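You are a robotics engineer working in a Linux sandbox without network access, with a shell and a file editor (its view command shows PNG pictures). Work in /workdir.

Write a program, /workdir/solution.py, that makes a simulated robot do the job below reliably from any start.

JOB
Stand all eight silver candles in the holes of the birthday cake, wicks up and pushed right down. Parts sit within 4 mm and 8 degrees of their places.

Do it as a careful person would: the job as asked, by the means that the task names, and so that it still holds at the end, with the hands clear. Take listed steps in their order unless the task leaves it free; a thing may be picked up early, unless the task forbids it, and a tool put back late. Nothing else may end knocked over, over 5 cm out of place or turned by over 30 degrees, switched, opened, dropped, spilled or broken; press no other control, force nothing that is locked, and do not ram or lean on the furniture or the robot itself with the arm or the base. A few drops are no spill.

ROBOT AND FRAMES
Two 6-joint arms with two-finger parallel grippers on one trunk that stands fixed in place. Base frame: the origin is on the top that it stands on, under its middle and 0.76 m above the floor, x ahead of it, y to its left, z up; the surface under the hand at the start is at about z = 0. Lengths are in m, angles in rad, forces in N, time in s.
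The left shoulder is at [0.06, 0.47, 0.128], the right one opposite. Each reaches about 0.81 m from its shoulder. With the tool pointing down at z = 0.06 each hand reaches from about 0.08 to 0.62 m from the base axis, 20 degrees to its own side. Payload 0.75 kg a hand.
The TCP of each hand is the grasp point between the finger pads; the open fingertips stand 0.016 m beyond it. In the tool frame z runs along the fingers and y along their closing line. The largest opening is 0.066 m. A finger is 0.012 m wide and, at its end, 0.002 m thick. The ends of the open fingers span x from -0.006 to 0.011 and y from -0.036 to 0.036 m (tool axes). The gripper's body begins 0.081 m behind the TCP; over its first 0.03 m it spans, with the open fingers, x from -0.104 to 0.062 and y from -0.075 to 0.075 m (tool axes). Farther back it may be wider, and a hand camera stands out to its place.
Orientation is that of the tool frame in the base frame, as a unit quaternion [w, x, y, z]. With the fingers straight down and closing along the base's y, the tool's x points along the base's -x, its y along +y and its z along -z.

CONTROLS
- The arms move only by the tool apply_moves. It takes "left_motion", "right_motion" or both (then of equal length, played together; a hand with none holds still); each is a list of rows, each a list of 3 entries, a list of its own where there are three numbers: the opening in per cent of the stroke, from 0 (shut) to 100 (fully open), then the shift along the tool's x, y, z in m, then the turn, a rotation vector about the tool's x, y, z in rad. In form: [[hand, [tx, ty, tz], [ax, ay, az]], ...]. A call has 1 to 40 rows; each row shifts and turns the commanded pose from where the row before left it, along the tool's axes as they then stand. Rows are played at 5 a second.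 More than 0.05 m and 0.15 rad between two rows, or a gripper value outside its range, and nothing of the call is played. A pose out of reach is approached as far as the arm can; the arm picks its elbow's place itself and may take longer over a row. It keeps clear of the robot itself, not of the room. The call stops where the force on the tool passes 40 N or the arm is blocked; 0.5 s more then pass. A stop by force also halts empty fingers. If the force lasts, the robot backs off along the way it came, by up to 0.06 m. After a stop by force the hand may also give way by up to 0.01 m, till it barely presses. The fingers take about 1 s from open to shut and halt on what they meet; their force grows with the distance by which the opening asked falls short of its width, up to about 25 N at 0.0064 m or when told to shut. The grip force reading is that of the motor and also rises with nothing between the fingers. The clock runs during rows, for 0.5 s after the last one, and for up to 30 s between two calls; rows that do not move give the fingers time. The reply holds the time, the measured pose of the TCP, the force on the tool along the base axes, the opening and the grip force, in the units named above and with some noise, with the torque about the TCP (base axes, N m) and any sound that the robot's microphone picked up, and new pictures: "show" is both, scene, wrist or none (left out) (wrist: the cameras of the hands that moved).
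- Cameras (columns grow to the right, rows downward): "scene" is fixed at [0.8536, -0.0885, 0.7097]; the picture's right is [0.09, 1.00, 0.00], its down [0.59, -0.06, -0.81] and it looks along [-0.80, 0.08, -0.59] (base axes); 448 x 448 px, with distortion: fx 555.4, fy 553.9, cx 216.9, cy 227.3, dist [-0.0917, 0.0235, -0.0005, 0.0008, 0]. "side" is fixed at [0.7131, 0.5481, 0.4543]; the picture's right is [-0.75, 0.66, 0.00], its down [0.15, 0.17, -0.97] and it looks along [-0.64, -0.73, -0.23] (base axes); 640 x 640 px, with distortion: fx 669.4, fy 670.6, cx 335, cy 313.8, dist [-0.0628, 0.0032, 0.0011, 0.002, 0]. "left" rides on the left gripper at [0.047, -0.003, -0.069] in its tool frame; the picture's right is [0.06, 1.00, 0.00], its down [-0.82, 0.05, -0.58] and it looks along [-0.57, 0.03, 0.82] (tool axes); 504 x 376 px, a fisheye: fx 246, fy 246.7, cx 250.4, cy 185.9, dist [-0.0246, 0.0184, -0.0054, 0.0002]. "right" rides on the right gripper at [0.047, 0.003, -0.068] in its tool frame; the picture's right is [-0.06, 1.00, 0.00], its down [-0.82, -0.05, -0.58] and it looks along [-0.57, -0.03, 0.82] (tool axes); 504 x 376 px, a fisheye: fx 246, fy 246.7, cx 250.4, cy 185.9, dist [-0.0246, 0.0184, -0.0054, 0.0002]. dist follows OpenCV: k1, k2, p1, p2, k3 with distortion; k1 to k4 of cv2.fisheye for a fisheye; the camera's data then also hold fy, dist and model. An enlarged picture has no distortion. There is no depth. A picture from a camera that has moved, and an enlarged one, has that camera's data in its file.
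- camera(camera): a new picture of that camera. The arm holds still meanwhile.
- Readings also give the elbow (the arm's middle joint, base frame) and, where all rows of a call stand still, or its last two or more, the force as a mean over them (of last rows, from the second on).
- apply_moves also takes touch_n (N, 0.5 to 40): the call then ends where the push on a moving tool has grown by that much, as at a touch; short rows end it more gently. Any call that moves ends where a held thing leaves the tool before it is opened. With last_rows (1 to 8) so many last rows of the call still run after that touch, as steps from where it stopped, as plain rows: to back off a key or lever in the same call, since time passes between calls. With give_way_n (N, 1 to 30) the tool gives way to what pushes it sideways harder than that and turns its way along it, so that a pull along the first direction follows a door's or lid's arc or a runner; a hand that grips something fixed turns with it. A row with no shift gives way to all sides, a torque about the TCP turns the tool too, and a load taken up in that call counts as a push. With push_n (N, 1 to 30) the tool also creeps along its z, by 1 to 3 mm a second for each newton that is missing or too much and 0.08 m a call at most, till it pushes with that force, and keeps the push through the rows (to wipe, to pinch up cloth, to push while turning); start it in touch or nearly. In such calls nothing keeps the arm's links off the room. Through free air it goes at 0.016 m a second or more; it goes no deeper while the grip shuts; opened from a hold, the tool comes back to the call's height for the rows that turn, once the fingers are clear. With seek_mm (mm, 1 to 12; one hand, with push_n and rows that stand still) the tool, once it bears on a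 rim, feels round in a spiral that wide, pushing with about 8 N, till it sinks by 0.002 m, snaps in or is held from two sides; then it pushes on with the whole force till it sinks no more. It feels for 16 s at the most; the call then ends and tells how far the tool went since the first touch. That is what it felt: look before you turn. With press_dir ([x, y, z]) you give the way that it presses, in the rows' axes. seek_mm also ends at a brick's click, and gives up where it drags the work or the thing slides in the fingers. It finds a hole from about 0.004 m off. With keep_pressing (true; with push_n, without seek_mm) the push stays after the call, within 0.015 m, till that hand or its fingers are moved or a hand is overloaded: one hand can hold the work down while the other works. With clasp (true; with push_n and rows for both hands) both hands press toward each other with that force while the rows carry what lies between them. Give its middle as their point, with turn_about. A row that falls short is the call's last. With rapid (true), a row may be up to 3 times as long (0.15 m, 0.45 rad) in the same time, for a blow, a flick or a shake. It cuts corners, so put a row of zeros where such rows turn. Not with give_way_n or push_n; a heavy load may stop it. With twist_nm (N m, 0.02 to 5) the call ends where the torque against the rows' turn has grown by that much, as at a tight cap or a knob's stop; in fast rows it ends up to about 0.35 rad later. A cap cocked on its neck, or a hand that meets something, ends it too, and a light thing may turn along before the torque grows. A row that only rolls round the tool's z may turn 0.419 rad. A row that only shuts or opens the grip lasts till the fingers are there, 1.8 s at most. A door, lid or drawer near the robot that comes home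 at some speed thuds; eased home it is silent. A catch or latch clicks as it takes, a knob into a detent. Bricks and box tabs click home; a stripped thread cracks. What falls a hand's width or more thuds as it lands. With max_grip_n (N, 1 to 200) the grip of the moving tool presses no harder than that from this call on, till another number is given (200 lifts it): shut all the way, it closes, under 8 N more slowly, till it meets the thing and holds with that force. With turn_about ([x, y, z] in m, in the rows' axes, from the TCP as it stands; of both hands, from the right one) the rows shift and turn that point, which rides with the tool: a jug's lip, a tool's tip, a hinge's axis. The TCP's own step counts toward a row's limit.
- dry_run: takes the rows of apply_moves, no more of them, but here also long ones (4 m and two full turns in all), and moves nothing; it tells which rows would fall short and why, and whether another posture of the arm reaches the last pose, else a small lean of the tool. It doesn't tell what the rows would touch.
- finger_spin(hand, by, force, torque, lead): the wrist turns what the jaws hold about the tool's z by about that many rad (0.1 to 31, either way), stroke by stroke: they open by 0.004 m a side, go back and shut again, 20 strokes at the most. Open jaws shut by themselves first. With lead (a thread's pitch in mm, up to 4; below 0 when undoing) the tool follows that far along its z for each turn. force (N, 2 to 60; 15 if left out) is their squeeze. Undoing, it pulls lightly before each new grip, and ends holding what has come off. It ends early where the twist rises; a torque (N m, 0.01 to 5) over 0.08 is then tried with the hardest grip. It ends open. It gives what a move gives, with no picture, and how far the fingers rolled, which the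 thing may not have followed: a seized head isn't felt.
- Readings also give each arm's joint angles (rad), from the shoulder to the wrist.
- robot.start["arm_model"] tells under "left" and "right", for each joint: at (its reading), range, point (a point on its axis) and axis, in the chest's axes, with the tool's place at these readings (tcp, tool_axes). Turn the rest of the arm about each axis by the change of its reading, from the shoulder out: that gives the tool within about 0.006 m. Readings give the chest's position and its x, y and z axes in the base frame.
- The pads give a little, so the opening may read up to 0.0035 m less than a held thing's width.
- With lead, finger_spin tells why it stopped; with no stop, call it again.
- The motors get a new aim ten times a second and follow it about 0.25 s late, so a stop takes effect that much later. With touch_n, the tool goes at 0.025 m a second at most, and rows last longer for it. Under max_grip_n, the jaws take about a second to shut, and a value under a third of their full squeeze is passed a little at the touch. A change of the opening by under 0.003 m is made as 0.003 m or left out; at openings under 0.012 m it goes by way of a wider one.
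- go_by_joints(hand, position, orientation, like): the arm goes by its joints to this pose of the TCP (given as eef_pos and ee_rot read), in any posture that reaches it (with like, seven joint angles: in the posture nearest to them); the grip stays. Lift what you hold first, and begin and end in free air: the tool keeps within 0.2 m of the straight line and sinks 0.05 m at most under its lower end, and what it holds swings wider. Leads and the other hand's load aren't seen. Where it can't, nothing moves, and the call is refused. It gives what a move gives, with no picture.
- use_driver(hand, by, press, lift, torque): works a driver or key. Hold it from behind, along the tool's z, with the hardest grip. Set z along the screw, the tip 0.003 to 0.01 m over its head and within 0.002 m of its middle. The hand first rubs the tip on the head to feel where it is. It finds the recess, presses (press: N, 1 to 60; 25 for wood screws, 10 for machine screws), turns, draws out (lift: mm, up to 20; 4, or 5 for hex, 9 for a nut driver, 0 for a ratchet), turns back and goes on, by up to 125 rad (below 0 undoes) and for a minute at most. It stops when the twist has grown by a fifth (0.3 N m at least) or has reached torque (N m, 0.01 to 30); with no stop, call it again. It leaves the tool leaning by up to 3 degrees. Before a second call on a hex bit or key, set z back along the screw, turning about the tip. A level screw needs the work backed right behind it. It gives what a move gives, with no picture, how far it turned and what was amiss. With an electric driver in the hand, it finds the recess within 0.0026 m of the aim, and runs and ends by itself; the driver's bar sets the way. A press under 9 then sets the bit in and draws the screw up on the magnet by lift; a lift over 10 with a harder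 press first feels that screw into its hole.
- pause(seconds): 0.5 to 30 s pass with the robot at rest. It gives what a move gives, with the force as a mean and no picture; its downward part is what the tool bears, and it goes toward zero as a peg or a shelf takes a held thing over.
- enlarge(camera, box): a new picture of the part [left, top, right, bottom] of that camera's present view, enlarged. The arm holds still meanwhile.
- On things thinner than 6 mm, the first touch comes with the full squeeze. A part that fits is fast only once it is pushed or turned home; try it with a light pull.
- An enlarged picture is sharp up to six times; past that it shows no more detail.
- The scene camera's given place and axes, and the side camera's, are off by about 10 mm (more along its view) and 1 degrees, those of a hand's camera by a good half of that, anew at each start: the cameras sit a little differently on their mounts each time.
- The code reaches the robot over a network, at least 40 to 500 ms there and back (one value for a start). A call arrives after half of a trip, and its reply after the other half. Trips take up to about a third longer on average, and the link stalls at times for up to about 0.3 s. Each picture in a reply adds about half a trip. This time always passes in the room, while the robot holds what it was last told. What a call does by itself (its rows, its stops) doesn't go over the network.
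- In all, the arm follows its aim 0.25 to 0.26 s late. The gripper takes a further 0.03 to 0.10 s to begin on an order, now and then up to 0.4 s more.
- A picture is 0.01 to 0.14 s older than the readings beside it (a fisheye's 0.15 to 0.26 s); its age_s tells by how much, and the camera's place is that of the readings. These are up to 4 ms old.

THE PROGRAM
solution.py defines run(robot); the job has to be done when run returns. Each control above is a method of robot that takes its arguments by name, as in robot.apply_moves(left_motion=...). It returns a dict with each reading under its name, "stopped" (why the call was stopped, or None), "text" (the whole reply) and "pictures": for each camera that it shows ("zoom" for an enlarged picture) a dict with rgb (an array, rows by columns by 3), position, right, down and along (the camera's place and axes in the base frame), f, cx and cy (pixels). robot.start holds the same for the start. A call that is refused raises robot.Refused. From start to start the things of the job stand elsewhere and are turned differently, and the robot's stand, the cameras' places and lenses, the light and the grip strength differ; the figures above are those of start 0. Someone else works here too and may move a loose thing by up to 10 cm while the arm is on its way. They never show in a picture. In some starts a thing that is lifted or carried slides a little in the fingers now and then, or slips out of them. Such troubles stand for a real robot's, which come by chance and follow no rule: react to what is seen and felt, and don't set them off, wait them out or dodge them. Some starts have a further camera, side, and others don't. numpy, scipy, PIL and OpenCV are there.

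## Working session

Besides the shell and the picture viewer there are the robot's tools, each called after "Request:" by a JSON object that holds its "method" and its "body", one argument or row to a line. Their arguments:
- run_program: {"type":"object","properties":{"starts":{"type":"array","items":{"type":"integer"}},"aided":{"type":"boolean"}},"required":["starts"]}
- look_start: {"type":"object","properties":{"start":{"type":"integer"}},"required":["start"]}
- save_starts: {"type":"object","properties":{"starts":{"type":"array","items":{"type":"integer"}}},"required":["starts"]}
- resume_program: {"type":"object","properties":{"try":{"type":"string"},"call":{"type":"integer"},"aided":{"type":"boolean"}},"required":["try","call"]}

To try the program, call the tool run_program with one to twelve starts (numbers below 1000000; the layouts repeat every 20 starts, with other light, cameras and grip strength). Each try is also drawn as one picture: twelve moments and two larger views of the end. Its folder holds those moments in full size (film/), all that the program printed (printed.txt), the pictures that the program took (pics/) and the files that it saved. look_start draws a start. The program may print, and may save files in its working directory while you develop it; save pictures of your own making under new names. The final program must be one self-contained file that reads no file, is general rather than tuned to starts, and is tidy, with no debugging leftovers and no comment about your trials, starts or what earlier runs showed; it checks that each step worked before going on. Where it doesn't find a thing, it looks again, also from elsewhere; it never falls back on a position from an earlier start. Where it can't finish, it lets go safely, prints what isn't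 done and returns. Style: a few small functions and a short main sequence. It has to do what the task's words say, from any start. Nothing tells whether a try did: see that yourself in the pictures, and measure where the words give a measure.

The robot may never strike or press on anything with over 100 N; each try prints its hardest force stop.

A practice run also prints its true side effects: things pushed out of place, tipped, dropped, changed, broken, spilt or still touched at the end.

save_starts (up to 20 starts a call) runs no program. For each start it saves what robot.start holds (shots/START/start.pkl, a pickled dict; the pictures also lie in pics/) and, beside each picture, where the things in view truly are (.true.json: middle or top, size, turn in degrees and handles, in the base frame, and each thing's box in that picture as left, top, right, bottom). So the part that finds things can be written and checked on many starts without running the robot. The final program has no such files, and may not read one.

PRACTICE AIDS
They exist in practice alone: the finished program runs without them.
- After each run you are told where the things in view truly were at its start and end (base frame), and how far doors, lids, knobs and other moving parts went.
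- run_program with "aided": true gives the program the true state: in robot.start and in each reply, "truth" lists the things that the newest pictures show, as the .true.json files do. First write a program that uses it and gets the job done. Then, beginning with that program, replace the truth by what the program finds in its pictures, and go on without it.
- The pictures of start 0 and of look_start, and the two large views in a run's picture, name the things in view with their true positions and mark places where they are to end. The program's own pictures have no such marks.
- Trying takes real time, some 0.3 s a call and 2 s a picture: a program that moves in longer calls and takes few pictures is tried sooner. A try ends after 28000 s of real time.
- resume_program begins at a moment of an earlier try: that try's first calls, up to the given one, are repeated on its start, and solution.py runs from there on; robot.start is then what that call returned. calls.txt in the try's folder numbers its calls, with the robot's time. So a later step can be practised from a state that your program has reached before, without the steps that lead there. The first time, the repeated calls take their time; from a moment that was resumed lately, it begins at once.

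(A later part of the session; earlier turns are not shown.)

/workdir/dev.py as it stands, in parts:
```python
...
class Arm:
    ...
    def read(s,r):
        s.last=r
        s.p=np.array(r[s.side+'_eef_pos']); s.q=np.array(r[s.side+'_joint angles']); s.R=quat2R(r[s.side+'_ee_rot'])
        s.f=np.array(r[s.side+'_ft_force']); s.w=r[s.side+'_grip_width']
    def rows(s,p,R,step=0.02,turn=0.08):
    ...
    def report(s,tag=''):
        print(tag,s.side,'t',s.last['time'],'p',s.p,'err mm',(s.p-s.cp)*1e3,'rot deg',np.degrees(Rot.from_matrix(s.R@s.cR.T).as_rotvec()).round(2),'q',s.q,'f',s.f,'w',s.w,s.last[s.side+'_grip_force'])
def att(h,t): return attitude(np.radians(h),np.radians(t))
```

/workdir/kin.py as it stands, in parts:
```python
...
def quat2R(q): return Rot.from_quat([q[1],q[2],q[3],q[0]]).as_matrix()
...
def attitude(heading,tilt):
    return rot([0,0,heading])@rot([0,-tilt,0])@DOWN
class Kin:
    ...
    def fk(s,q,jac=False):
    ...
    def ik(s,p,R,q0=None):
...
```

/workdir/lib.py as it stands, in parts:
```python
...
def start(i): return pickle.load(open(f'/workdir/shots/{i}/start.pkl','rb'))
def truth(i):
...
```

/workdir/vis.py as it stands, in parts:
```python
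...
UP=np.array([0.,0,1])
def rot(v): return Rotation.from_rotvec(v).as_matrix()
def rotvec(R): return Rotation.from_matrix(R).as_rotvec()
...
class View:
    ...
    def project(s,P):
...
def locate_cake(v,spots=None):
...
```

View /workdir/start0/pics/000_scene.png

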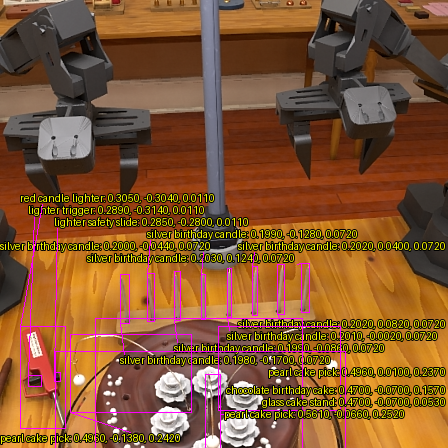

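View /workdir/start0/pics/000_side.png

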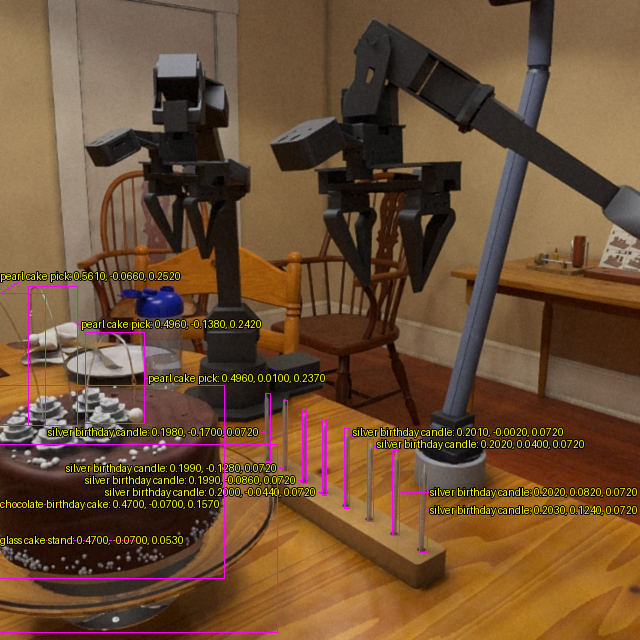

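```bash
cd /workdir && python3 - <<'E'
from lib import *; from kin import *
np.set_printoptions(precision=3,suppress=True,linewidth=200)
S=start(0)
print(S['arm_model']['right'])
print({k:(v if k!='rgb' else None) for k,v in S['pictures']['right'].items()})
print(truth(0)[:3])
for i in range(20):
    T=truth(i); C=sorted([t['centre'] for t in T if 'candle' in t['name'] and 'silver' in t['name']],key=lambda c:c[1])
    ck=[t['centre'] for t in T if 'birthday cake' in t['name']]
    print(i,len(C),C[0],C[-1],ck[:1],'side' in start(i)['pictures'])
E
```

```text
{'at': [0.87144, 0.20159, 0.0, 0.88349, 0.00035, 2.07031, 0.86725], 'range': [[-3.05433, 3.05433], [-1.81514, 1.22173], [0.0, 0.0], [0.03491, 3.10669], [-3.05433, 3.05433], [-1.8326, 2.19911], [-3.05433, 3.05433]], 'point': [[0.06, -0.47, -0.048], [0.06, -0.47, 0.0], [0.06, -0.47, 0.0], [0.1362, -0.3794, 0.282], [0.2501, -0.244, 0.3754], [0.307, -0.1764, 0.4221], [0.306, -0.1774, 0.3174]], 'axis': [[0.0, 0.0, 1.0], [-0.7653, 0.6437, 0.0], [0.0, 0.0, 0.0], [-0.7653, 0.6437, 0.0], [0.5692, 0.6768, 0.4669], [-0.7654, 0.6436, 0.0003], [-0.009, -0.0104, -0.9999]], 'slides': [False, False, False, False, False, False, False], 'tcp': [0.3053, -0.1784, 0.2224], 'tool_axes': [[-1.0, -0.0036, 0.0083], [-0.0037, 0.9999, -0.0103], [-0.0083, -0.0104, -0.9999]]}
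{'position': array([ 0.26 , -0.175,  0.419]), 'right': array([ 0.057,  0.998, -0.011]), 'down': array([ 0.823, -0.041,  0.567]), 'along': array([ 0.566, -0.042, -0.824]), 'f': 246.0, 'cx': 250.4, 'cy': 185.9, 'fy': 246.7, 'dist': array([-0.025,  0.018, -0.005,  0.   ]), 'model': 'fisheye', 'age_s': 0.173, 'rgb': None}
[{'name': 'silver birthday candle', 'centre': [0.203, 0.124, 0.072], 'size': [0.006, 0.006, 0.127], 'yaw': 179.0, 'tilt': 0, 'foot_top_z': [0.008, 0.135], 'box': [417, 4, 474, 46]}, {'name': 'silver birthday candle', 'centre': [0.202, 0.082, 0.072], 'size': [0.006, 0.006, 0.127], 'yaw': 179.0, 'tilt': 0, 'foot_top_z': [0.008, 0.135], 'box': [399, -1, 455, 38]}, {'name': 'silver birthday candle', 'centre': [0.202, 0.04, 0.072], 'size': [0.006, 0.006, 0.127], 'yaw': 179.0, 'tilt': 0, 'foot_top_z': [0.008, 0.135], 'box': [379, -6, 432, 29]}]
0 8 [0.198, -0.17, 0.072] [0.203, 0.124, 0.072] [[0.47, -0.07, 0.157]] True
1 8 [0.246, -0.178, 0.072] [0.179, 0.108, 0.072] [[0.47, -0.07, 0.157]] True
2 8 [0.251, -0.175, 0.072] [0.201, 0.115, 0.072] [[0.47, -0.07, 0.157]] True
3 8 [0.24, -0.135, 0.072] [0.235, 0.159, 0.072] [] True
4 8 [0.202, -0.199, 0.072] [0.246, 0.092, 0.072] [[0.47, -0.17, 0.157]] True
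5 8 [0.235, -0.196, 0.072] [0.137, 0.081, 0.072] [[0.47, -0.07, 0.157]] True
6 8 [0.242, -0.138, 0.072] [0.219, 0.155, 0.072] [] True
7 8 [0.188, -0.19, 0.072] [0.24, 0.1, 0.072] [[0.47, -0.07, 0.157]] True
8 8 [0.181, -0.153, 0.072] [0.251, 0.133, 0.072] [] True
9 8 [0.151, -0.226, 0.072] [0.216, 0.06, 0.072] [[0.47, -0.12, 0.157]] True
10 8 [0.211, -0.133, 0.072] [0.236, 0.16, 0.072] [] True
11 8 [0.221, -0.176, 0.072] [0.22, 0.118, 0.072] [[0.47, -0.12, 0.157]] True
12 8 [0.237, -0.099, 0.072] [0.236, 0.195, 0.072] [] True
13 8 [0.215, -0.199, 0.072] [0.222, 0.095, 0.072] [[0.47, -0.12, 0.157]] True
14 8 [0.151, -0.18, 0.072] [0.253, 0.096, 0.072] [[0.47, -0.07, 0.157]] True
15 8 [0.236, -0.18, 0.072] [0.229, 0.114, 0.072] [[0.47, -0.12, 0.157]] True
16 8 [0.199, -0.108, 0.072] [0.204, 0.186, 0.072] [] True
17 8 [0.203, -0.115, 0.072] [0.215, 0.179, 0.072] [] True
18 8 [0.235, -0.166, 0.072] [0.126, 0.107, 0.072] [[0.47, -0.07, 0.157]] True
19 8 [0.148, -0.137, 0.072] [0.251, 0.138, 0.072] [[0.47, -0.07, 0.157]] True
```

```bash
cd /workdir && python3 - <<'E'
import pickle
from kin import *
np.set_printoptions(precision=1,suppress=True,linewidth=200)
for st in (0,9,12):
    log,c,S=pickle.load(open(f'an1_{st}.pkl','rb'))
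    k=Kin(S,'right'); L=[l for l in log if l['side']=='right']; prev=None
    print('start',st)
    for i,l in enumerate(L):
        qc,_=k.ik(l['cp'],l['cR'],l['q'])
        p,R=k.fk(l['q'])
        if prev is not None and (st==0 or i<8): print(l['tag'],'lag',((qc-l['q'])*1e3)[[0,1,3,4,5,6]],'moved',((l['q']-prev)*1e3)[[0,1,3,4,5,6]].round(0),'fk-read',(p-l['p'])*1e3)
        prev=l['q']
E
```

```text
start 0
pose lag [ -5.6 -16.8   9.9   3.   -7.5  -5.9] moved [   0. -134.  195.  -19. -134. -107.] fk-read [ 0.7 -0.1  0.4]
pose lag [-7.2 -8.5 -1.1  2.3 -1.  -8.8] moved [ -57. -169.  103.   23. -115. -230.] fk-read [-0.4  0.3  0.4]
pose lag [-1.3 -8.3  1.3 -0.2 -4.4 -2.8] moved [  -5.  -58.  257.  -93. -320.   77.] fk-read [0.  0.4 0.4]
pose lag [ -3.9   8.5 -13.    2.2   6.1  -1.3] moved [ -65.  133. -318.  213.  458. -185.] fk-read [ 0.4  0.1 -0.1]
pose lag [ 0.6  5.3 -7.9 -2.1  2.6  1.5] moved [ -77.   66. -143.   65.   89. -165.] fk-read [0.1 0.2 0.1]
pose lag [ 3.4 -9.4  2.7 -8.  -4.2  7. ] moved [  30. -253.  534.  -86. -562.   65.] fk-read [-0.1 -0.1  0.1]
pose lag [  0.4   9.6 -15.7  -3.8   9.1  -1.8] moved [-44.  63. -89.  63.  52. -94.] fk-read [ 0.3 -0.2 -0.3]
pose lag [-3.6 -5.6 -9.5 -1.1  3.4 -1.6] moved [ -47.  -68.   -2.   68.    9. -133.] fk-read [-0.1  0.1  0.6]
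pose lag [ -0.3  11.6 -19.4  -3.1  11.6   1.2] moved [ -30.  129. -207.   35.  295.  -63.] fk-read [ 0.2 -0.2  0.1]
pose lag [-1.4 -9.9  3.   0.8 -5.9  0.6] moved [ -12.  -77.  206.   16. -265.  -31.] fk-read [-0.3 -0.2 -0.1]
pose lag [ -0.4  -4.2 -11.   -4.8   3.6  -0.9] moved [-234.  -24.  -18.  372.  -46. -529.] fk-read [-0.1  0.4 -0.1]
pose lag [ 5.9  3.3 -8.8 -8.   5.4  2.8] moved [  53.  187. -235. -215.  361.   93.] fk-read [0.3 0.  0. ]
pose lag [ -2.3   9.8 -17.2  -5.2   7.7  -0. ] moved [  -2.   94. -274.  -19.  245.  -18.] fk-read [ 0.1  0.4 -0.5]
pose lag [  1.1 -14.4   3.1  -4.2 -10.   -0.8] moved [-187. -177.  516.  487. -538. -497.] fk-read [-0.1  0.2 -0. ]
pose lag [  6.3   8.7 -15.5  -8.5  10.1   3.1] moved [ 156.  257. -604. -470.  606.  342.] fk-read [ 0.   0.8 -0. ]
h0 lag [ -0.5 -13.    2.3  -5.   -4.3  -0.4] moved [ 258. -236.  629. -188. -953.  677.] fk-read [-0.1  0.2  0.2]
hys lag [  2.5 -11.9   1.2  -6.   -4.2   5. ] moved [ 3. -1.  1. -5.  0.  3.] fk-read [-0.2  0.1  0.1]
hys lag [ 4.4 -9.7 -0.9 -7.9 -2.1  7.4] moved [ 4. -2.  2. -4. -2.  6.] fk-read [-0.3  0.   0.5]
hys lag [ 1.4 -9.6 -1.1 -4.9 -1.9  3.8] moved [ 9.  0.  0. -9.  0. 12.] fk-read [-0.1  0.7  0.1]
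hys lag [ 6.3 -7.4 -3.3 -7.8 -1.7  7.2] moved [ 1. -2.  2. -3.  0.  5.] fk-read [ 0.3 -0.5  0.2]
hys lag [ 3.3 -7.1 -3.6 -6.7 -1.5  4.6] moved [ 9.  0.  0. -7.  0. 11.] fk-read [0.  0.1 0.2]
hys lag [-2.7 -7.4 -3.3 -0.8  0.3 -1.8] moved [ 0.  0.  0.  0. -2. -2.] fk-read [0.3 0.4 0. ]
hys lag [ 0.4 -5.6 -3.1 -3.9  0.1  1.8] moved [ -9.  -2.   0.   9.   0. -12.] fk-read [0.4 0.1 0.9]
hys lag [-2.6 -5.7 -4.9 -2.9 -0.1 -0.6] moved [-3.  0.  2.  5.  0. -6.] fk-read [-0.6  0.4 -0.2]
hys lag [-4.5 -4.9 -4.8  0.  -0.2 -2. ] moved [-4. -1.  0.  3.  0. -7.] fk-read [-0.1  0.2  0. ]
hys lag [-3.5 -5.  -4.7 -1.  -0.3 -0.4] moved [ -7.   0.   0.   7.   0. -10.] fk-read [-0.   0.3 -0.1]
hys lag [-4.4 -5.  -5.6 -1.1 -0.4 -3.8] moved [-5.  0.  1.  6.  0. -5.] fk-read [ 0.1  0.  -0.7]
hys lag [-5.4 -3.  -5.6 -0.1 -0.4 -3.3] moved [-5. -2.  0.  5.  0. -9.] fk-read [-0.4  0.1  0.1]
hys lag [-4.3 -3.  -4.6  0.8 -0.3 -2.7] moved [-7.  0. -1.  5.  0. -9.] fk-read [ 0.3 -0.   0.5]
hys lag [ 1.6 -3.  -4.6 -5.1 -0.4  3.7] moved [0. 0. 0. 0. 0. 2.] fk-read [0.3 0.1 0.3]
hys lag [ 4.6 -3.  -5.6 -7.1 -0.4  5.1] moved [ 3.  0.  1. -4.  0.  7.] fk-read [ 0.4 -0.4 -0.4]
hys lag [ 1.5 -3.  -5.7 -5.   0.7  3.6] moved [ 9.  0.  0. -8. -1. 10.] fk-read [ 0.2  0.1 -0.3]
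hys lag [ -0.5   3.6 -12.1  -3.    1.5  -0.5] moved [ 2.  0. -1. -2.  0.  4.] fk-read [-0.   0.4 -0.2]
hys lag [ -0.6   7.2 -12.5  -2.9   1.3  -0.6] moved [ 0.  3. -7.  0.  1.  0.] fk-read [-0.2  0.  -0.7]
hys lag [ -0.6   7.8 -11.   -2.8   2.2   1.3] moved [ 0.  6. -9.  0.  0. -2.] fk-read [-0.1  0.4 -0.2]
hys lag [-0.7  6.4 -9.6 -2.8  1.2  1.2] moved [ 0.  8. -9.  0.  2.  0.] fk-read [-0.   0.2 -0.1]
hys lag [ -0.8   9.  -14.2  -2.7   2.2   1.1] moved [ 0.  4. -3.  0.  0.  0.] fk-read [ 0.   0.1 -0.5]
hys lag [-0.7  2.4 -4.5 -4.7  1.2  3.1] moved [ 0.  0. -2.  2.  0. -2.] fk-read [-0.2  0.1  0.3]
hys lag [-0.7 -4.2  1.  -4.8  0.3  3.2] moved [0. 0. 2. 0. 0. 0.] fk-read [-0.1  0.4 -0.1]
hys lag [ -0.6 -10.8   0.5  -4.9  -0.7   3.4] moved [0. 0. 8. 0. 0. 0.] fk-read [0.  0.6 0. ]
hys lag [ -0.5 -12.4  -1.1  -5.   -1.5   3.5] moved [ 0. -5.  9.  0.  0.  0.] fk-read [-0.3  0.4 -0.3]
hys lag [ -0.5 -12.   -4.7  -5.   -0.3   3.6] moved [ 0. -7. 11.  0. -2.  0.] fk-read [-0.5  0.3 -0.7]
hys lag [ -0.4 -11.5  -2.3  -5.1  -0.1   3.7] moved [ 0. -7.  5.  0. -1.  0.] fk-read [-0.   0.6 -0.4]
hys lag [ -0.3 -12.1   3.   -5.2  -0.8   3.8] moved [ 0. -6.  2.  0.  0.  0.] fk-read [-0.4  0.7  0.2]
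hys lag [ -0.3 -10.7   2.2  -5.2  -1.5   3.9] moved [ 0. -8.  8.  0.  0.  0.] fk-read [-0.3  0.5  0.4]
hys lag [-0.3 -4.1 -5.  -5.2 -0.8  3.8] moved [0. 0. 0. 0. 0. 0.] fk-read [-0.2  0.6  0. ]
hys lag [-0.4  2.5 -7.3 -5.1 -0.1  3.7] moved [ 0.  0. -5.  0.  0.  0.] fk-read [-0.2  0.5 -0.3]
hys lag [ -0.5   6.  -11.7  -5.    0.7   3.6] moved [ 0.  3. -3.  0.  0.  0.] fk-read [-0.4  0.3 -0.1]
hys lag [ -0.5   4.1 -14.4  -5.    4.3   3.5] moved [ 0.  2. -4.  0.  3.  0.] fk-read [-0.1  0.6 -0.6]
hys lag [ -0.5   4.1 -12.1  -4.9   4.    3.4] moved [ 0.  0. -9.  0.  7.  0.] fk-read [-0.2  0.4  0.1]
hys lag [ -0.5   4.2 -11.9  -4.8   5.7   3.3] moved [ 0.  0. -7.  0.  5.  0.] fk-read [-0.3  0.7  0.2]
hys lag [ -0.5   4.4 -10.7  -4.8   3.4   3.2] moved [ 0.  0. -8.  0.  9.  0.] fk-read [-0.6  0.2 -0.7]
hys lag [  1.5   4.5 -10.6  -4.7   5.1   3.1] moved [-2.  0. -7.  0.  5.  0.] fk-read [0.2 0.  0.6]
hys lag [ 1.5  2.3 -3.7 -4.7 -1.6  3.1] moved [0. 2. 0. 0. 0. 0.] fk-read [ 0.3  0.2 -0.4]
hys lag [ 1.5  2.2  2.1 -4.8 -3.3  3.3] moved [ 0.  0.  1.  0. -5.  0.] fk-read [0.6 0.1 0. ]
hys lag [ 1.5  2.1  1.9 -4.9 -1.   3.4] moved [ 0.  0.  7.  0. -9.  0.] fk-read [0.7 0.1 0.4]
hys lag [ 1.5  2.1  2.6 -5.  -4.6  3.5] moved [ 0.  0.  6.  0. -3.  0.] fk-read [ 0.4  0.  -0.5]
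hys lag [ 1.5  2.   1.3 -5.  -4.3  3.6] moved [ 0.  0.  8.  0. -7.  0.] fk-read [ 0.3 -0.1 -0.4]
hys lag [ 1.5  2.1  0.9 -5.1 -2.   3.7] moved [ 0.  0.  7.  0. -9.  0.] fk-read [0.4 0.  0.5]
hys lag [ 1.5  2.1  0.5 -5.2 -1.6  3.8] moved [ 0.  0.  7.  0. -7.  0.] fk-read [0.5 0.  0.1]
hys lag [ 1.5  2.3  1.1 -5.2 -3.3  3.9] moved [ 0.  0.  6.  0. -5.  0.] fk-read [ 0.2 -0.2 -0.2]
hys lag [ 1.5  2.1 -5.5 -5.2  3.4  3.8] moved [0. 0. 0. 0. 0. 0.] fk-read [ 0.3  0.  -0.1]
hys lag [  1.5   2.1 -10.1  -5.1   3.    3.7] moved [ 0.  0. -2.  0.  7.  0.] fk-read [0.3 0.  0.1]
hys lag [  1.5   2.  -12.7  -5.    2.7   3.6] moved [ 0.  0. -4.  0.  7.  0.] fk-read [ 0.5 -0.3  0.3]
start 9
pose lag [ -6.7 -16.9   8.7  -1.2  -8.8  -7.4] moved [  -7. -124.  161.   -5. -114. -122.] fk-read [ 0.2 -0.1  0. ]
pose lag [ -1.8 -13.4  10.    0.5  -9.6   4.4] moved [ -87. -151.   54.   46.  -87. -274.] fk-read [-0.1  0.6  0.1]
pose lag [-1.2 -9.   4.2  1.8 -7.1 -1.8] moved [  -2.  -61.  256.  -77. -328.   69.] fk-read [ 0.5 -0.1 -0.2]
pose lag [ -1.2  12.2 -15.7   0.9   7.4   3.8] moved [ -64.  130. -293.  180.  454. -167.] fk-read [-0.1  0.2  0.2]
pose lag [ -3.1   6.2 -14.1   3.    9.6  -5.3] moved [ -75.   72. -134.   59.   80. -156.] fk-read [ 0.3  0.5 -0.5]
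pose lag [ 3.2 -9.9 -1.2 -1.4  0.3 -1.1] moved [   5. -244.  489.  -35. -534.   16.] fk-read [-0.1  0.5 -0.2]
pose lag [  3.3   8.9 -19.1  -6.8  12.1   9. ] moved [ -42.   68.  -84.   61.   51. -101.] fk-read [-0.2  0.7 -0.4]
start 12
pose lag [ -7.8 -20.2   3.5   4.5 -10.4  -4.5] moved [   2. -138.  204.  -16. -141. -100.] fk-read [-0.  -0.1 -0.1]
pose lag [-11.9 -15.2   2.4  13.2  -9.3  -9.6] moved [ -54. -166.   94.   13. -110. -227.] fk-read [ 0.  -0.2  0.8]
pose lag [ -8.8 -16.1   2.   10.3 -12.6  -1.2] moved [  -2.  -57.  260.  -93. -320.   75.] fk-read [ 0.  -0.1 -0. ]
pose lag [ -4.5   1.7 -11.7   8.4   3.8   0.8] moved [ -72.  132. -319.  218.  452. -186.] fk-read [ 0.  -0.1  0.1]
pose lag [-5.9 -0.5 -8.7 13.2  0.3 -2.4] moved [ -71.   65. -141.   56.   89. -159.] fk-read [ 0.2 -0.2 -0.3]
pose lag [ -2.7 -15.4   2.9   7.   -6.9  -0.6] moved [  30. -253.  534.  -87. -562.   70.] fk-read [0.5 0.1 0.1]
pose lag [ -0.8   2.4 -11.7   2.5   2.4   3.3] moved [ -49.   64.  -93.   72.   56. -107.] fk-read [0.3 0.1 0. ]
```

```bash
cd /workdir && cat > dev2.py <<'E'
import numpy as np, pickle
from kin import *
from vis import *
from scipy.optimize import least_squares
np.set_printoptions(precision=4,suppress=True,linewidth=200)
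def att(h,t): return attitude(np.radians(h),np.radians(t))
def pose(p,R):
    T=np.eye(4); T[:3,:3]=R; T[:3,3]=p; return T
inv=np.linalg.inv
class Arm:
    def __init__(s,robot,side,start=None):
        s.robot=robot; s.side=side; s.kin=Kin(start or robot.start,side)
        s.x=np.zeros(13); s.shots=[]
        s.read(robot.start); s.cmd=s.T.copy(); s.open=100.0
    def read(s,r):
        s.last=r; s.q=np.array(r[s.side+'_joint angles']); s.T=pose(r[s.side+'_eef_pos'],quat2R(r[s.side+'_ee_rot']))
        s.f=np.array(r[s.side+'_ft_force']); s.w=r[s.side+'_grip_width']; return r
    def fk(s,q): return pose(*s.kin.fk(q))
    def fix(s,q,x=None):
        x=s.x if x is None else x
        return s.fk(q+x[:7])@inv(s.fk(q))
    def true(s): return s.fix(s.q)@s.T
    def cam(s,q,C,x=None):
        x=s.x if x is None else x
        return s.fix(q,x)@C@pose(x[10:13],rot(x[7:10]))
    def view(s,box=None):
        p=s.robot.camera(camera=s.side)['pictures'][s.side] if box is None else s.robot.enlarge(camera=s.side,box=[int(b) for b in box])['pictures']['zoom']
        v=View(p); v.q=s.q.copy(); v.nom=pose(v.t,v.R); C=s.cam(v.q,v.nom); v.R=C[:3,:3]; v.t=C[:3,3]; v.tool=s.true(); v.read=s.T.copy(); return v
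    def calibrate(s):
        def res(x):
            K=pose(x[13:16],rot(x[16]*UP)); out=[]
            for q,nom,seen in s.shots:
                a=s.cam(q,nom,x); b=K@seen
                out+=[(a[:3,3]-b[:3,3])/0.0005,rotvec(a[:3,:3]@b[:3,:3].T)/0.002]
            return np.concatenate(out+[x[:7]/[.01,.015,.01,.02,.03,.03,.05],x[7:10]/0.008,x[10:13]/0.004,[x[15]/0.0005]])
        r=least_squares(res,np.r_[s.x,0.47,-0.1,0,0],loss='soft_l1',f_scale=2); s.x=r.x[:13]
        print('calib',s.side,'dq',np.degrees(s.x[:7]).round(2),'mount',np.degrees(s.x[7:10]).round(2),(s.x[10:]*1e3).round(1),'cake',r.x[13:],'rms',r.fun[:-14].std().round(2))
        return pose(r.x[13:16],rot(r.x[16]*UP))
    def rows(s,T,step=0.02,turn=0.08):
        d=T[:3,3]-s.cmd[:3,3]; R=s.cmd[:3,:3]; w=rotvec(R.T@T[:3,:3])
        n=int(max(1,np.ceil(np.linalg.norm(d)/step),np.ceil(np.linalg.norm(w)/turn)))
        s.cmd=T.copy()
        return [[s.open,((R@rot(w*i/n)).T@d/n).tolist(),(w/n).tolist()] for i in range(n)]
    def play(s,rows,**kw):
        for i in range(0,len(rows),40):
            r=s.read(s.robot.apply_moves(**{s.side+'_motion':rows[i:i+40]},**kw))
            if r['stopped']: print('STOPPED',r['stopped']); break
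        return r
    def aim(s,T):
        q,e=s.kin.ik(T[:3,3],T[:3,:3],s.q+s.x[:7])
        if e>1e-3: print('ik err',e)
        return inv(s.fix(q-s.x[:7]))@T
    def go(s,p,R,step=0.02,turn=0.08,**kw):
        return s.play(s.rows(s.aim(pose(p,R)),step,turn),**kw)
    def nudge(s,d,w=np.zeros(3),step=0.02,**kw):
        return s.play(s.rows(pose(s.cmd[:3,3]+d,rot(w)@s.cmd[:3,:3]),step),**kw)
    def settle(s,p,R,tol=0.0007,n=8):
        for i in range(n):
            T=s.true(); d=p-T[:3,3]; w=rotvec(R@T[:3,:3].T)
            if np.linalg.norm(d)<tol and np.linalg.norm(w)<0.02: break
            s.nudge(d,0.5*w)
        print('  settle',i,(d*1e3).round(1),np.degrees(w).round(1))
    def grip(s,o,**kw):
        s.open=float(o); return s.play([[s.open,[0,0,0],[0,0,0]]],**kw)
    def report(s,tag=''):
        print(tag,s.side,'t',s.last['time'],'true',s.true()[:3,3],'lag mm',((s.cmd-s.T)[:3,3]*1e3).round(1),'q',s.q.round(2),'f',s.f,'w',s.w,s.last[s.side+'_grip_force'])
    def sight(s):
        v=s.view(); sc,R,t,n=locate_cake(v)
        if sc>9: s.shots.append((v.q,v.nom,pose(t,R)))
        print('sight',s.side,round(sc,1),n)
HOLES={k:np.r_[np.array(v)/1e3,0.191] for k,v in dict(A=(-73.0,-31.2),B=(-72.6,38.3),C=(-40.6,-65),D=(-40.4,2.8),E=(-40.6,71.1),F=(1,-77.2),G=(2.2,83),H=(48.8,-65.2)).items()}
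def calib(a,c,sg,poses=((10,20,.15,.35),(40,45,.14,.31),(70,30,.15,.33),(60,55,.17,.29),(20,55,.17,.28),(-5,45,.16,.30))):
    for h,t,d,z in poses:
        u=np.array([np.cos(np.radians(h)),sg*np.sin(np.radians(h)),0]); p=c-d*u+[0,0,z]; p[0]=min(p[0],0.40)
        if a.kin.ik(p,att(sg*h,t),a.q)[1]>1e-3: continue
        a.go(p,att(sg*h,t)); a.read(a.robot.pause(seconds=0.5)); a.sight()
    return a.calibrate()
def candles(r): return sorted([t for t in r['truth'] if 'silver' in t['name']],key=lambda t:t['centre'][1])
E
cat > solution.py <<'E'
import sys
sys.path.insert(0,'/workdir')
from dev2 import *
def run(robot):
    L=Arm(robot,'left'); A=Arm(robot,'right')
    pk=[t for t in robot.start['truth'] if 'pick' in t['name'] and t['yaw']==90][0]
    c=np.array([0.47,pk['centre'][1]-0.08,0])
    A.grip(40); L.grip(0)
    A.go([0.27,-0.33,0.35],att(20,20))
    KL=calib(L,c,-1,((10,20,.15,.35),(40,45,.15,.33),(70,35,.15,.33),(60,55,.17,.29),(30,55,.17,.29),(80,60,.19,.30)))
    L.go([0.35,0.25,0.33],att(-60,45))
    K=calib(A,c,1)
    pickle.dump((A.x,L.x,K,KL),open('cal.pkl','wb'))
    C=candles(robot.start); p=np.r_[C[1]['centre'][:2],0.008+0.06]
    R=att(20,60); back=np.array([np.cos(.35),np.sin(.35),0])
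    A.go(p+[0,0,0.22]-0.03*back,R); A.report()
    A.go(p-0.04*back,R); A.settle(p-0.04*back,R); A.view(); A.view([150,40,350,240])
    A.nudge(0.04*back); A.settle(p,R); A.view(); A.report('at')
    A.grip(0); A.report('shut'); A.view()
    A.nudge([0,0,0.05],step=0.01); A.report('up'); A.view()
    A.nudge([0,0,0.18]); A.report('up'); v=A.view()
    for z in(-0.06,-0.03,0.06):
        uv=v.project(A.true()[:3,3]+[0,0,z]); print(uv); uv=np.clip(uv,45,[459,331]); A.view([*(uv-42),*(uv+42)])
    r=robot.pause(seconds=0.5); 
    h=K[:3,:3]@HOLES['D']+K[:3,3]; R=att(10,60)
    A.go(h+[0,0,0.06+0.04],R); A.go(h+[0,0,0.06+0.01],R); A.settle(h+[0,0,0.068],R); A.report('hover')
    v=A.view(); uv=v.project(h); A.view([*(uv-42),*(uv+42)])
    L.go(h+[0,0.16,0.08],att(-80,55)); L.read(robot.pause(seconds=0.5)); w=L.view(); uv=w.project(KL[:3,:3]@HOLES['D']+KL[:3,3]); L.view([*(uv-42),*(uv+42)])
    print(candles(robot.camera(camera='left')), h)
E
```

```text
(no output)
```

Request:
{"method": "run_program", "body": {
  "starts": [0],
  "aided": true
}}

```text
start 0: the program crashed; ended at 117 s after 79 calls; force stops 0; side effects: candle is still touched; picture: runs/007_start0/film.png
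truly, at the start (base frame, m): silver birthday candle middle [0.203, 0.124, 0.072], turned 179.0 degrees; silver birthday candle middle [0.202, 0.082, 0.072], turned 179.0 degrees; silver birthday candle middle [0.202, 0.04, 0.072], turned 179.0 degrees; silver birthday candle middle [0.201, -0.002, 0.072], turned 179.0 degrees; silver birthday candle middle [0.2, -0.044, 0.072], turned 179.0 degrees; silver birthday candle middle [0.199, -0.086, 0.072], turned 179.0 degrees; silver birthday candle middle [0.199, -0.128, 0.072], turned 179.0 degrees; silver birthday candle middle [0.198, -0.17, 0.072], turned 179.0 degrees; pearl cake pick middle [0.496, -0.138, 0.242], turned -90.0 degrees; pearl cake pick middle [0.496, 0.01, 0.237], turned 90.0 degrees; chocolate birthday cake middle [0.47, -0.07, 0.157], turned 0.0 degrees; pearl cake pick middle [0.561, -0.066, 0.252], turned 0.0 degrees; glass cake stand middle [0.47, -0.07, 0.053], turned 180.0 degrees; lighter safety slide middle [0.285, -0.28, 0.011], slid to -0.0 (shut 0.0, open 0.008); lighter trigger middle [0.289, -0.314, 0.011], slid to -0.0 (shut 0.0, open 0.007); red candle lighter middle [0.305, -0.304, 0.011], turned 20.0 degrees
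truly, at the end (base frame, m): silver birthday candle middle [0.203, 0.124, 0.072], turned 179.0 degrees; silver birthday candle middle [0.202, 0.082, 0.072], turned 179.0 degrees; silver birthday candle middle [0.202, 0.04, 0.072], turned 179.0 degrees; silver birthday candle middle [0.201, -0.002, 0.072], turned 179.0 degrees; silver birthday candle middle [0.2, -0.044, 0.072], turned 179.0 degrees; silver birthday candle middle [0.199, -0.086, 0.072], turned 179.0 degrees; silver birthday candle middle [0.424, -0.071, 0.262], turned 170.0 degrees; silver birthday candle middle [0.198, -0.17, 0.072], turned 179.0 degrees; pearl cake pick middle [0.496, -0.138, 0.242], turned -90.0 degrees; pearl cake pick middle [0.496, 0.01, 0.237], turned 90.0 degrees; chocolate birthday cake middle [0.47, -0.07, 0.157], turned 0.0 degrees; pearl cake pick middle [0.561, -0.066, 0.252], turned 0.0 degrees; glass cake stand middle [0.47, -0.07, 0.053], turned 180.0 degrees; wooden candle block middle [0.201, -0.023, 0.016], turned -91.0 degrees; lighter safety slide middle [0.285, -0.28, 0.011], slid to -0.0 (shut 0.0, open 0.008); lighter trigger middle [0.289, -0.314, 0.011], slid to -0.0 (shut 0.0, open 0.007)
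truly, parts that move: lighter safety slide slides from 0 (shut) to 8 (open) mm: -0 at the start, -0 to -0 on the way, -0 at the end; lighter trigger slides from 0 (shut) to 7 (open) mm: -0 at the start, -0 to -0 on the way, -0 at the end; camera power button slides from 0 (shut) to 2 (open) mm: -0 at the start, -0 to -0 on the way, -0 at the end; camera shutter button slides from 0 (shut) to 2 (open) mm: -0 at the start, -0 to -0 on the way, -0 at the end; blue flip cap turns from 0 (shut) to 170 (open) degrees: 170 at the start, 170 to 170 on the way, 170 at the end; phone side button slides from 0 (shut) to 1 (open) mm: -0 at the start, -0 to -0 on the way, -0 at the end
eft 11.0 13
calib left dq [-0.    0.67 -0.   -0.38 -1.03  2.02 -0.71] mount [-0.07  0.29  0.29] [-5.2 -0.9  5.2] cake [ 0.4691 -0.0705  0.0001 -0.0006] rms 0.45
sight right 8.8 11
sight right 14.6 18
sight right 17.4 20
sight right 14.5 17
sight right 9.8 12
sight right 9.0 12
calib right dq [-0.   -0.12 -0.    0.41  0.74  0.35 -0.11] mount [-0.5   0.25  0.17] [0.3 0.2 3.9] cake [ 0.466  -0.0725  0.      0.0004] rms 0.32
 right t 66.3 true [ 0.1697 -0.1357  0.2857] lag mm [ 1.1 -2.7  2.3] q [ 1.76 -0.24  0.    1.97 -1.08  1.35  1.63] f [-0.3  6.4  2.3] w 0.0259 0.1
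  settle 6 [-0.5 -0.3 -0.1] [ 0.4  0.  -0.2]
  settle 7 [-0.6  1.2  1.2] [ 0.5 -0.1  0.2]
at right t 88.8 true [ 0.1984 -0.1273  0.0681] lag mm [-1.3  3.2  5.1] q [ 1.66  0.18  0.    2.34 -1.45  1.    2.41] f [ 1.1 -0.9 -5. ] w 0.0259 0.2
shut right t 91.1 true [ 0.1984 -0.1273  0.0695] lag mm [-1.3  3.2  3.7] q [ 1.66  0.18  0.    2.34 -1.45  1.    2.4 ] f [-0.1 -1.9  0.1] w 0.0022 25.0
up right t 93.7 true [ 0.198  -0.1259  0.116 ] lag mm [-1.2  2.   6.5] q [ 1.66  0.04  0.    2.3  -1.34  1.03  2.19] f [ 0.  -0.1 -5. ] w 0.0022 25.2
up right t 97.1 true [ 0.195  -0.1208  0.2928] lag mm [ 0.7 -1.5  7.9] q [ 1.66 -0.21  0.    1.91 -1.07  1.28  1.55] f [ 1.9  1.4 -4.4] w 0.0019 24.9
[241.9552  14.1504]
[245.1092  86.9081]
[256.1587 331.9809]
  settle 7 [ 1.1 -0.1  2.8] [ 0.3 -0.4 -0.2]
hover right t 115.2 true [ 0.4245 -0.0689  0.2582] lag mm [ 1.5 -0.2  8.5] q [ 1.09  0.22  0.    1.51 -1.03  0.92  1.35] f [-2.3 -3.5 -3.4] w 0.0019 25.1
Traceback (most recent call last):
  File "solution.py", line 27, in run
    v=A.view(); uv=v.project(h); A.view([*(uv-42),*(uv+42)])
                                 ~~~~~~^^^^^^^^^^^^^^^^^^^^^
  File "/workdir/dev2.py", line 27, in view
    p=s.robot.camera(camera=s.side)['pictures'][s.side] if box is None else s.robot.enlarge(camera=s.side,box=[int(b) for b in box])['pictures']['zoom']
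                                                                            ~~~~~~~~~~~~~~~^^^^^^^^^^^^^^^^^^^^^^^^^^^^^^^^^^^^^^^^^
Refused: -39 is not a number from 0 to 376
```

```bash
cd /workdir && ls runs/007_start0/pics | tr '\n' ' '; cat mont.py; python3 mont.py 3 376 $(ls runs/007_start0/pics/*.png | tail -10 | head -9)
```

```text
000_left.json 000_left.png 000_right.json 000_right.png 000_scene.json 000_scene.png 000_side.json 000_side.png 008_left.json 008_left.png 011_left.json 011_left.png 015_left.json 015_left.png 019_left.json 019_left.png 023_left.json 023_left.png 028_right.json 028_right.png 032_right.json 032_right.png 036_right.json 036_right.png 040_right.json 040_right.png 043_right.json 043_right.png 047_right.json 047_right.png 058_right.json 058_right.png 060_zoom.json 060_zoom.png 072_right.json 072_right.png 074_right.json 074_right.png 076_right.json 076_right.png 079_right.json 079_right.png 080_zoom.json 080_zoom.png 081_zoom.json 081_zoom.png 082_zoom.json 082_zoom.png 097_right.json 097_right.png import sys,cv2,numpy as np
def mont(files,out,cols=3,h=600,label=True):
    ims=[]
    for f in files:
        im=cv2.imread(f) if isinstance(f,str) else f
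        im=cv2.resize(im,(int(im.shape[1]*h/im.shape[0]),h),interpolation=cv2.INTER_CUBIC if h>im.shape[0] else cv2.INTER_AREA)
        if isinstance(f,str) and label: cv2.putText(im,f.split('/')[-1][:-4],(5,20),0,0.6,(0,255,0),2)
        ims.append(im)
    rows=[np.hstack(ims[i:i+cols]) for i in range(0,len(ims),cols)]
    W=max(r.shape[1] for r in rows)
    cv2.imwrite(out,np.vstack([np.pad(r,((0,0),(0,W-r.shape[1]),(0,0))) for r in rows]))
if __name__=='__main__':
    mont(sys.argv[3:],'/workdir/viz/a.png',int(sys.argv[1]),int(sys.argv[2]))
```

View /workdir/viz/a.png

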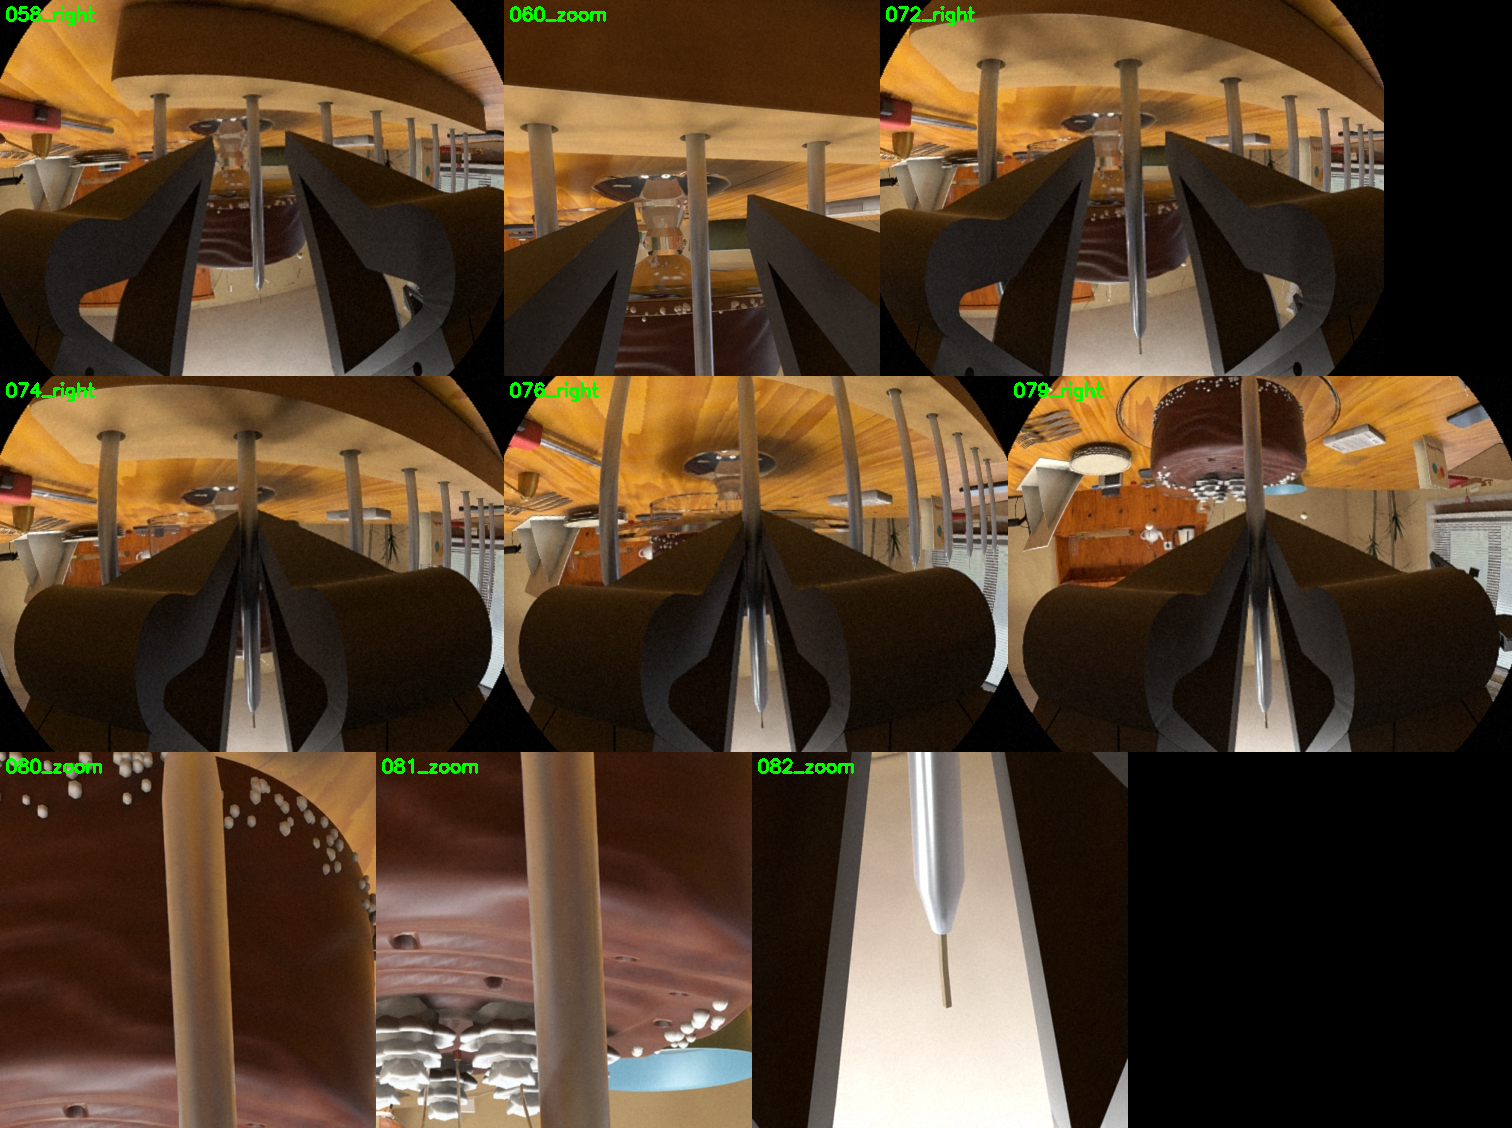

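```bash
cd /workdir && python3 mont.py 2 750 runs/007_start0/pics/097_right.png runs/007_start0/pics/080_zoom.png; cat runs/007_start0/pics/080_zoom.json; tail -5 runs/007_start0/calls.txt
```

```text
{"position": [0.1174, -0.1446, 0.2911], "right": [-0.3225, 0.9453, 0.0493], "down": [-0.0707, -0.0759, 0.9946], "along": [0.9439, 0.3174, 0.0914], "f": 966.2, "cx": 300.0, "cy": 915.1, "age_s": 0.199}74 111.8 s apply_moves
75 112.9 s apply_moves
76 114.0 s apply_moves
77 115.2 s apply_moves
78 115.6 s camera
```

View /workdir/viz/a.png

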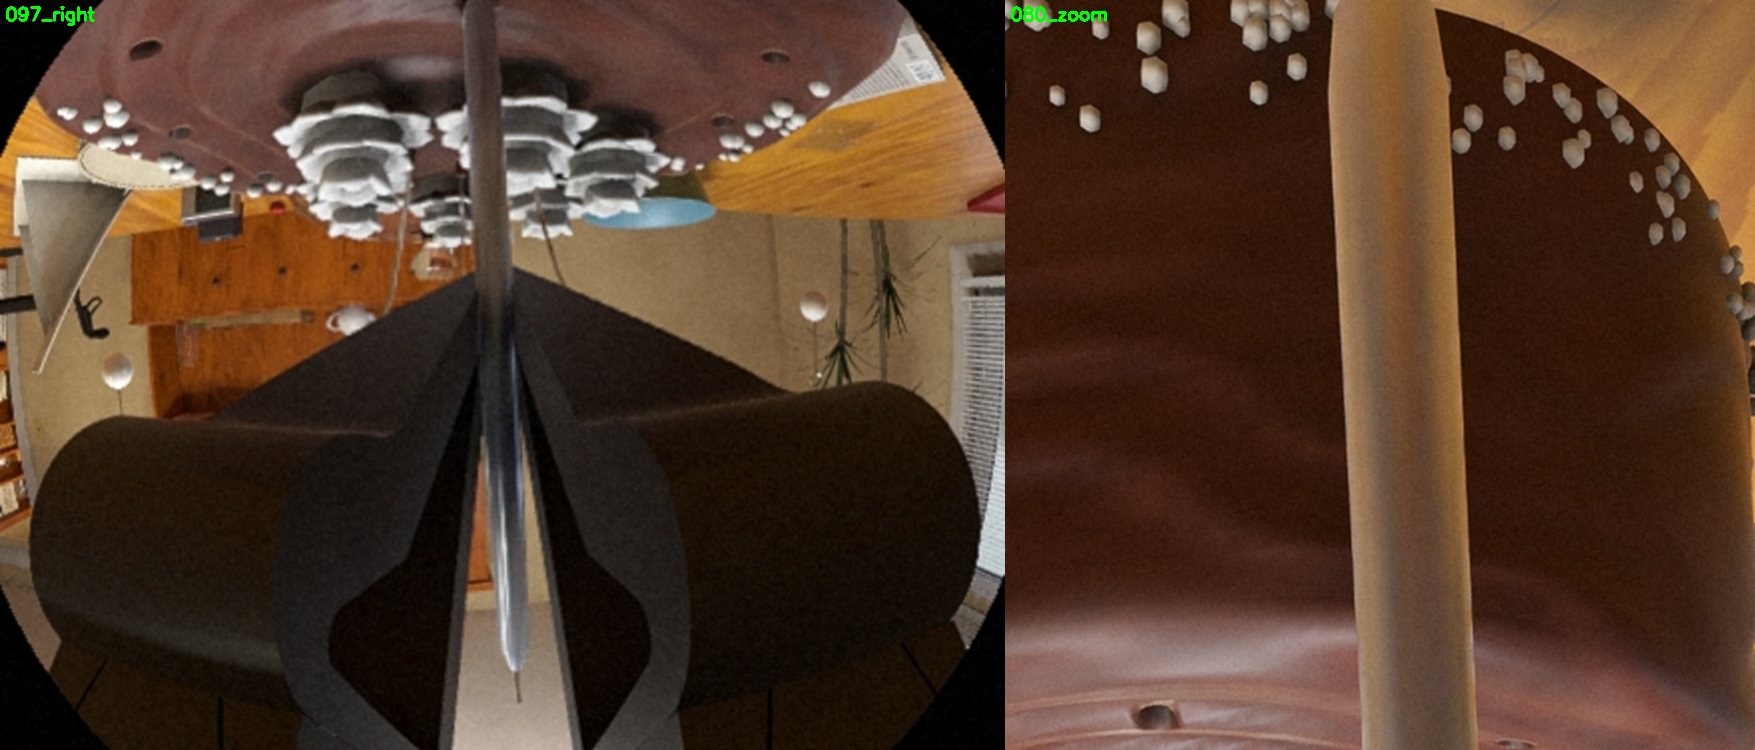

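```bash
cd /workdir
cat > solution.py <<'E'
import sys
sys.path.insert(0,'/workdir')
from dev2 import *
import lib
def run(robot):
    S=lib.start(0); L=Arm(robot,'left',S); A=Arm(robot,'right',S); A.open=0; L.open=0
    A.x,L.x,K,KL=pickle.load(open('/workdir/runs/007_start0/cal.pkl','rb'))
    h=K[:3,:3]@HOLES['D']+K[:3,3]; hl=KL[:3,:3]@HOLES['D']+KL[:3,3]
    L.go(h+[0,0.16,0.08],att(-80,55)); L.read(robot.pause(seconds=0.5)); w=L.view(); uv=w.project(hl+[0,0,0.005])
    def look(tag):
        r=robot.enlarge(camera='left',box=[int(b) for b in(*(uv-35),*(uv+35))]); A.report(tag)
        print('    ',[(t['centre'],t['tilt'],t['foot_top_z']) for t in r['truth'] if 'silver' in t['name'] and t['centre'][2]>0.15])
    look('hover')
    for i in range(8):
        A.nudge([0,0,-0.006],step=0.003); look(i)
    A.grip(25); look('open')
    A.nudge([-0.04,-0.007,0.02]); look('back')
E
```

```text
(no output)
```

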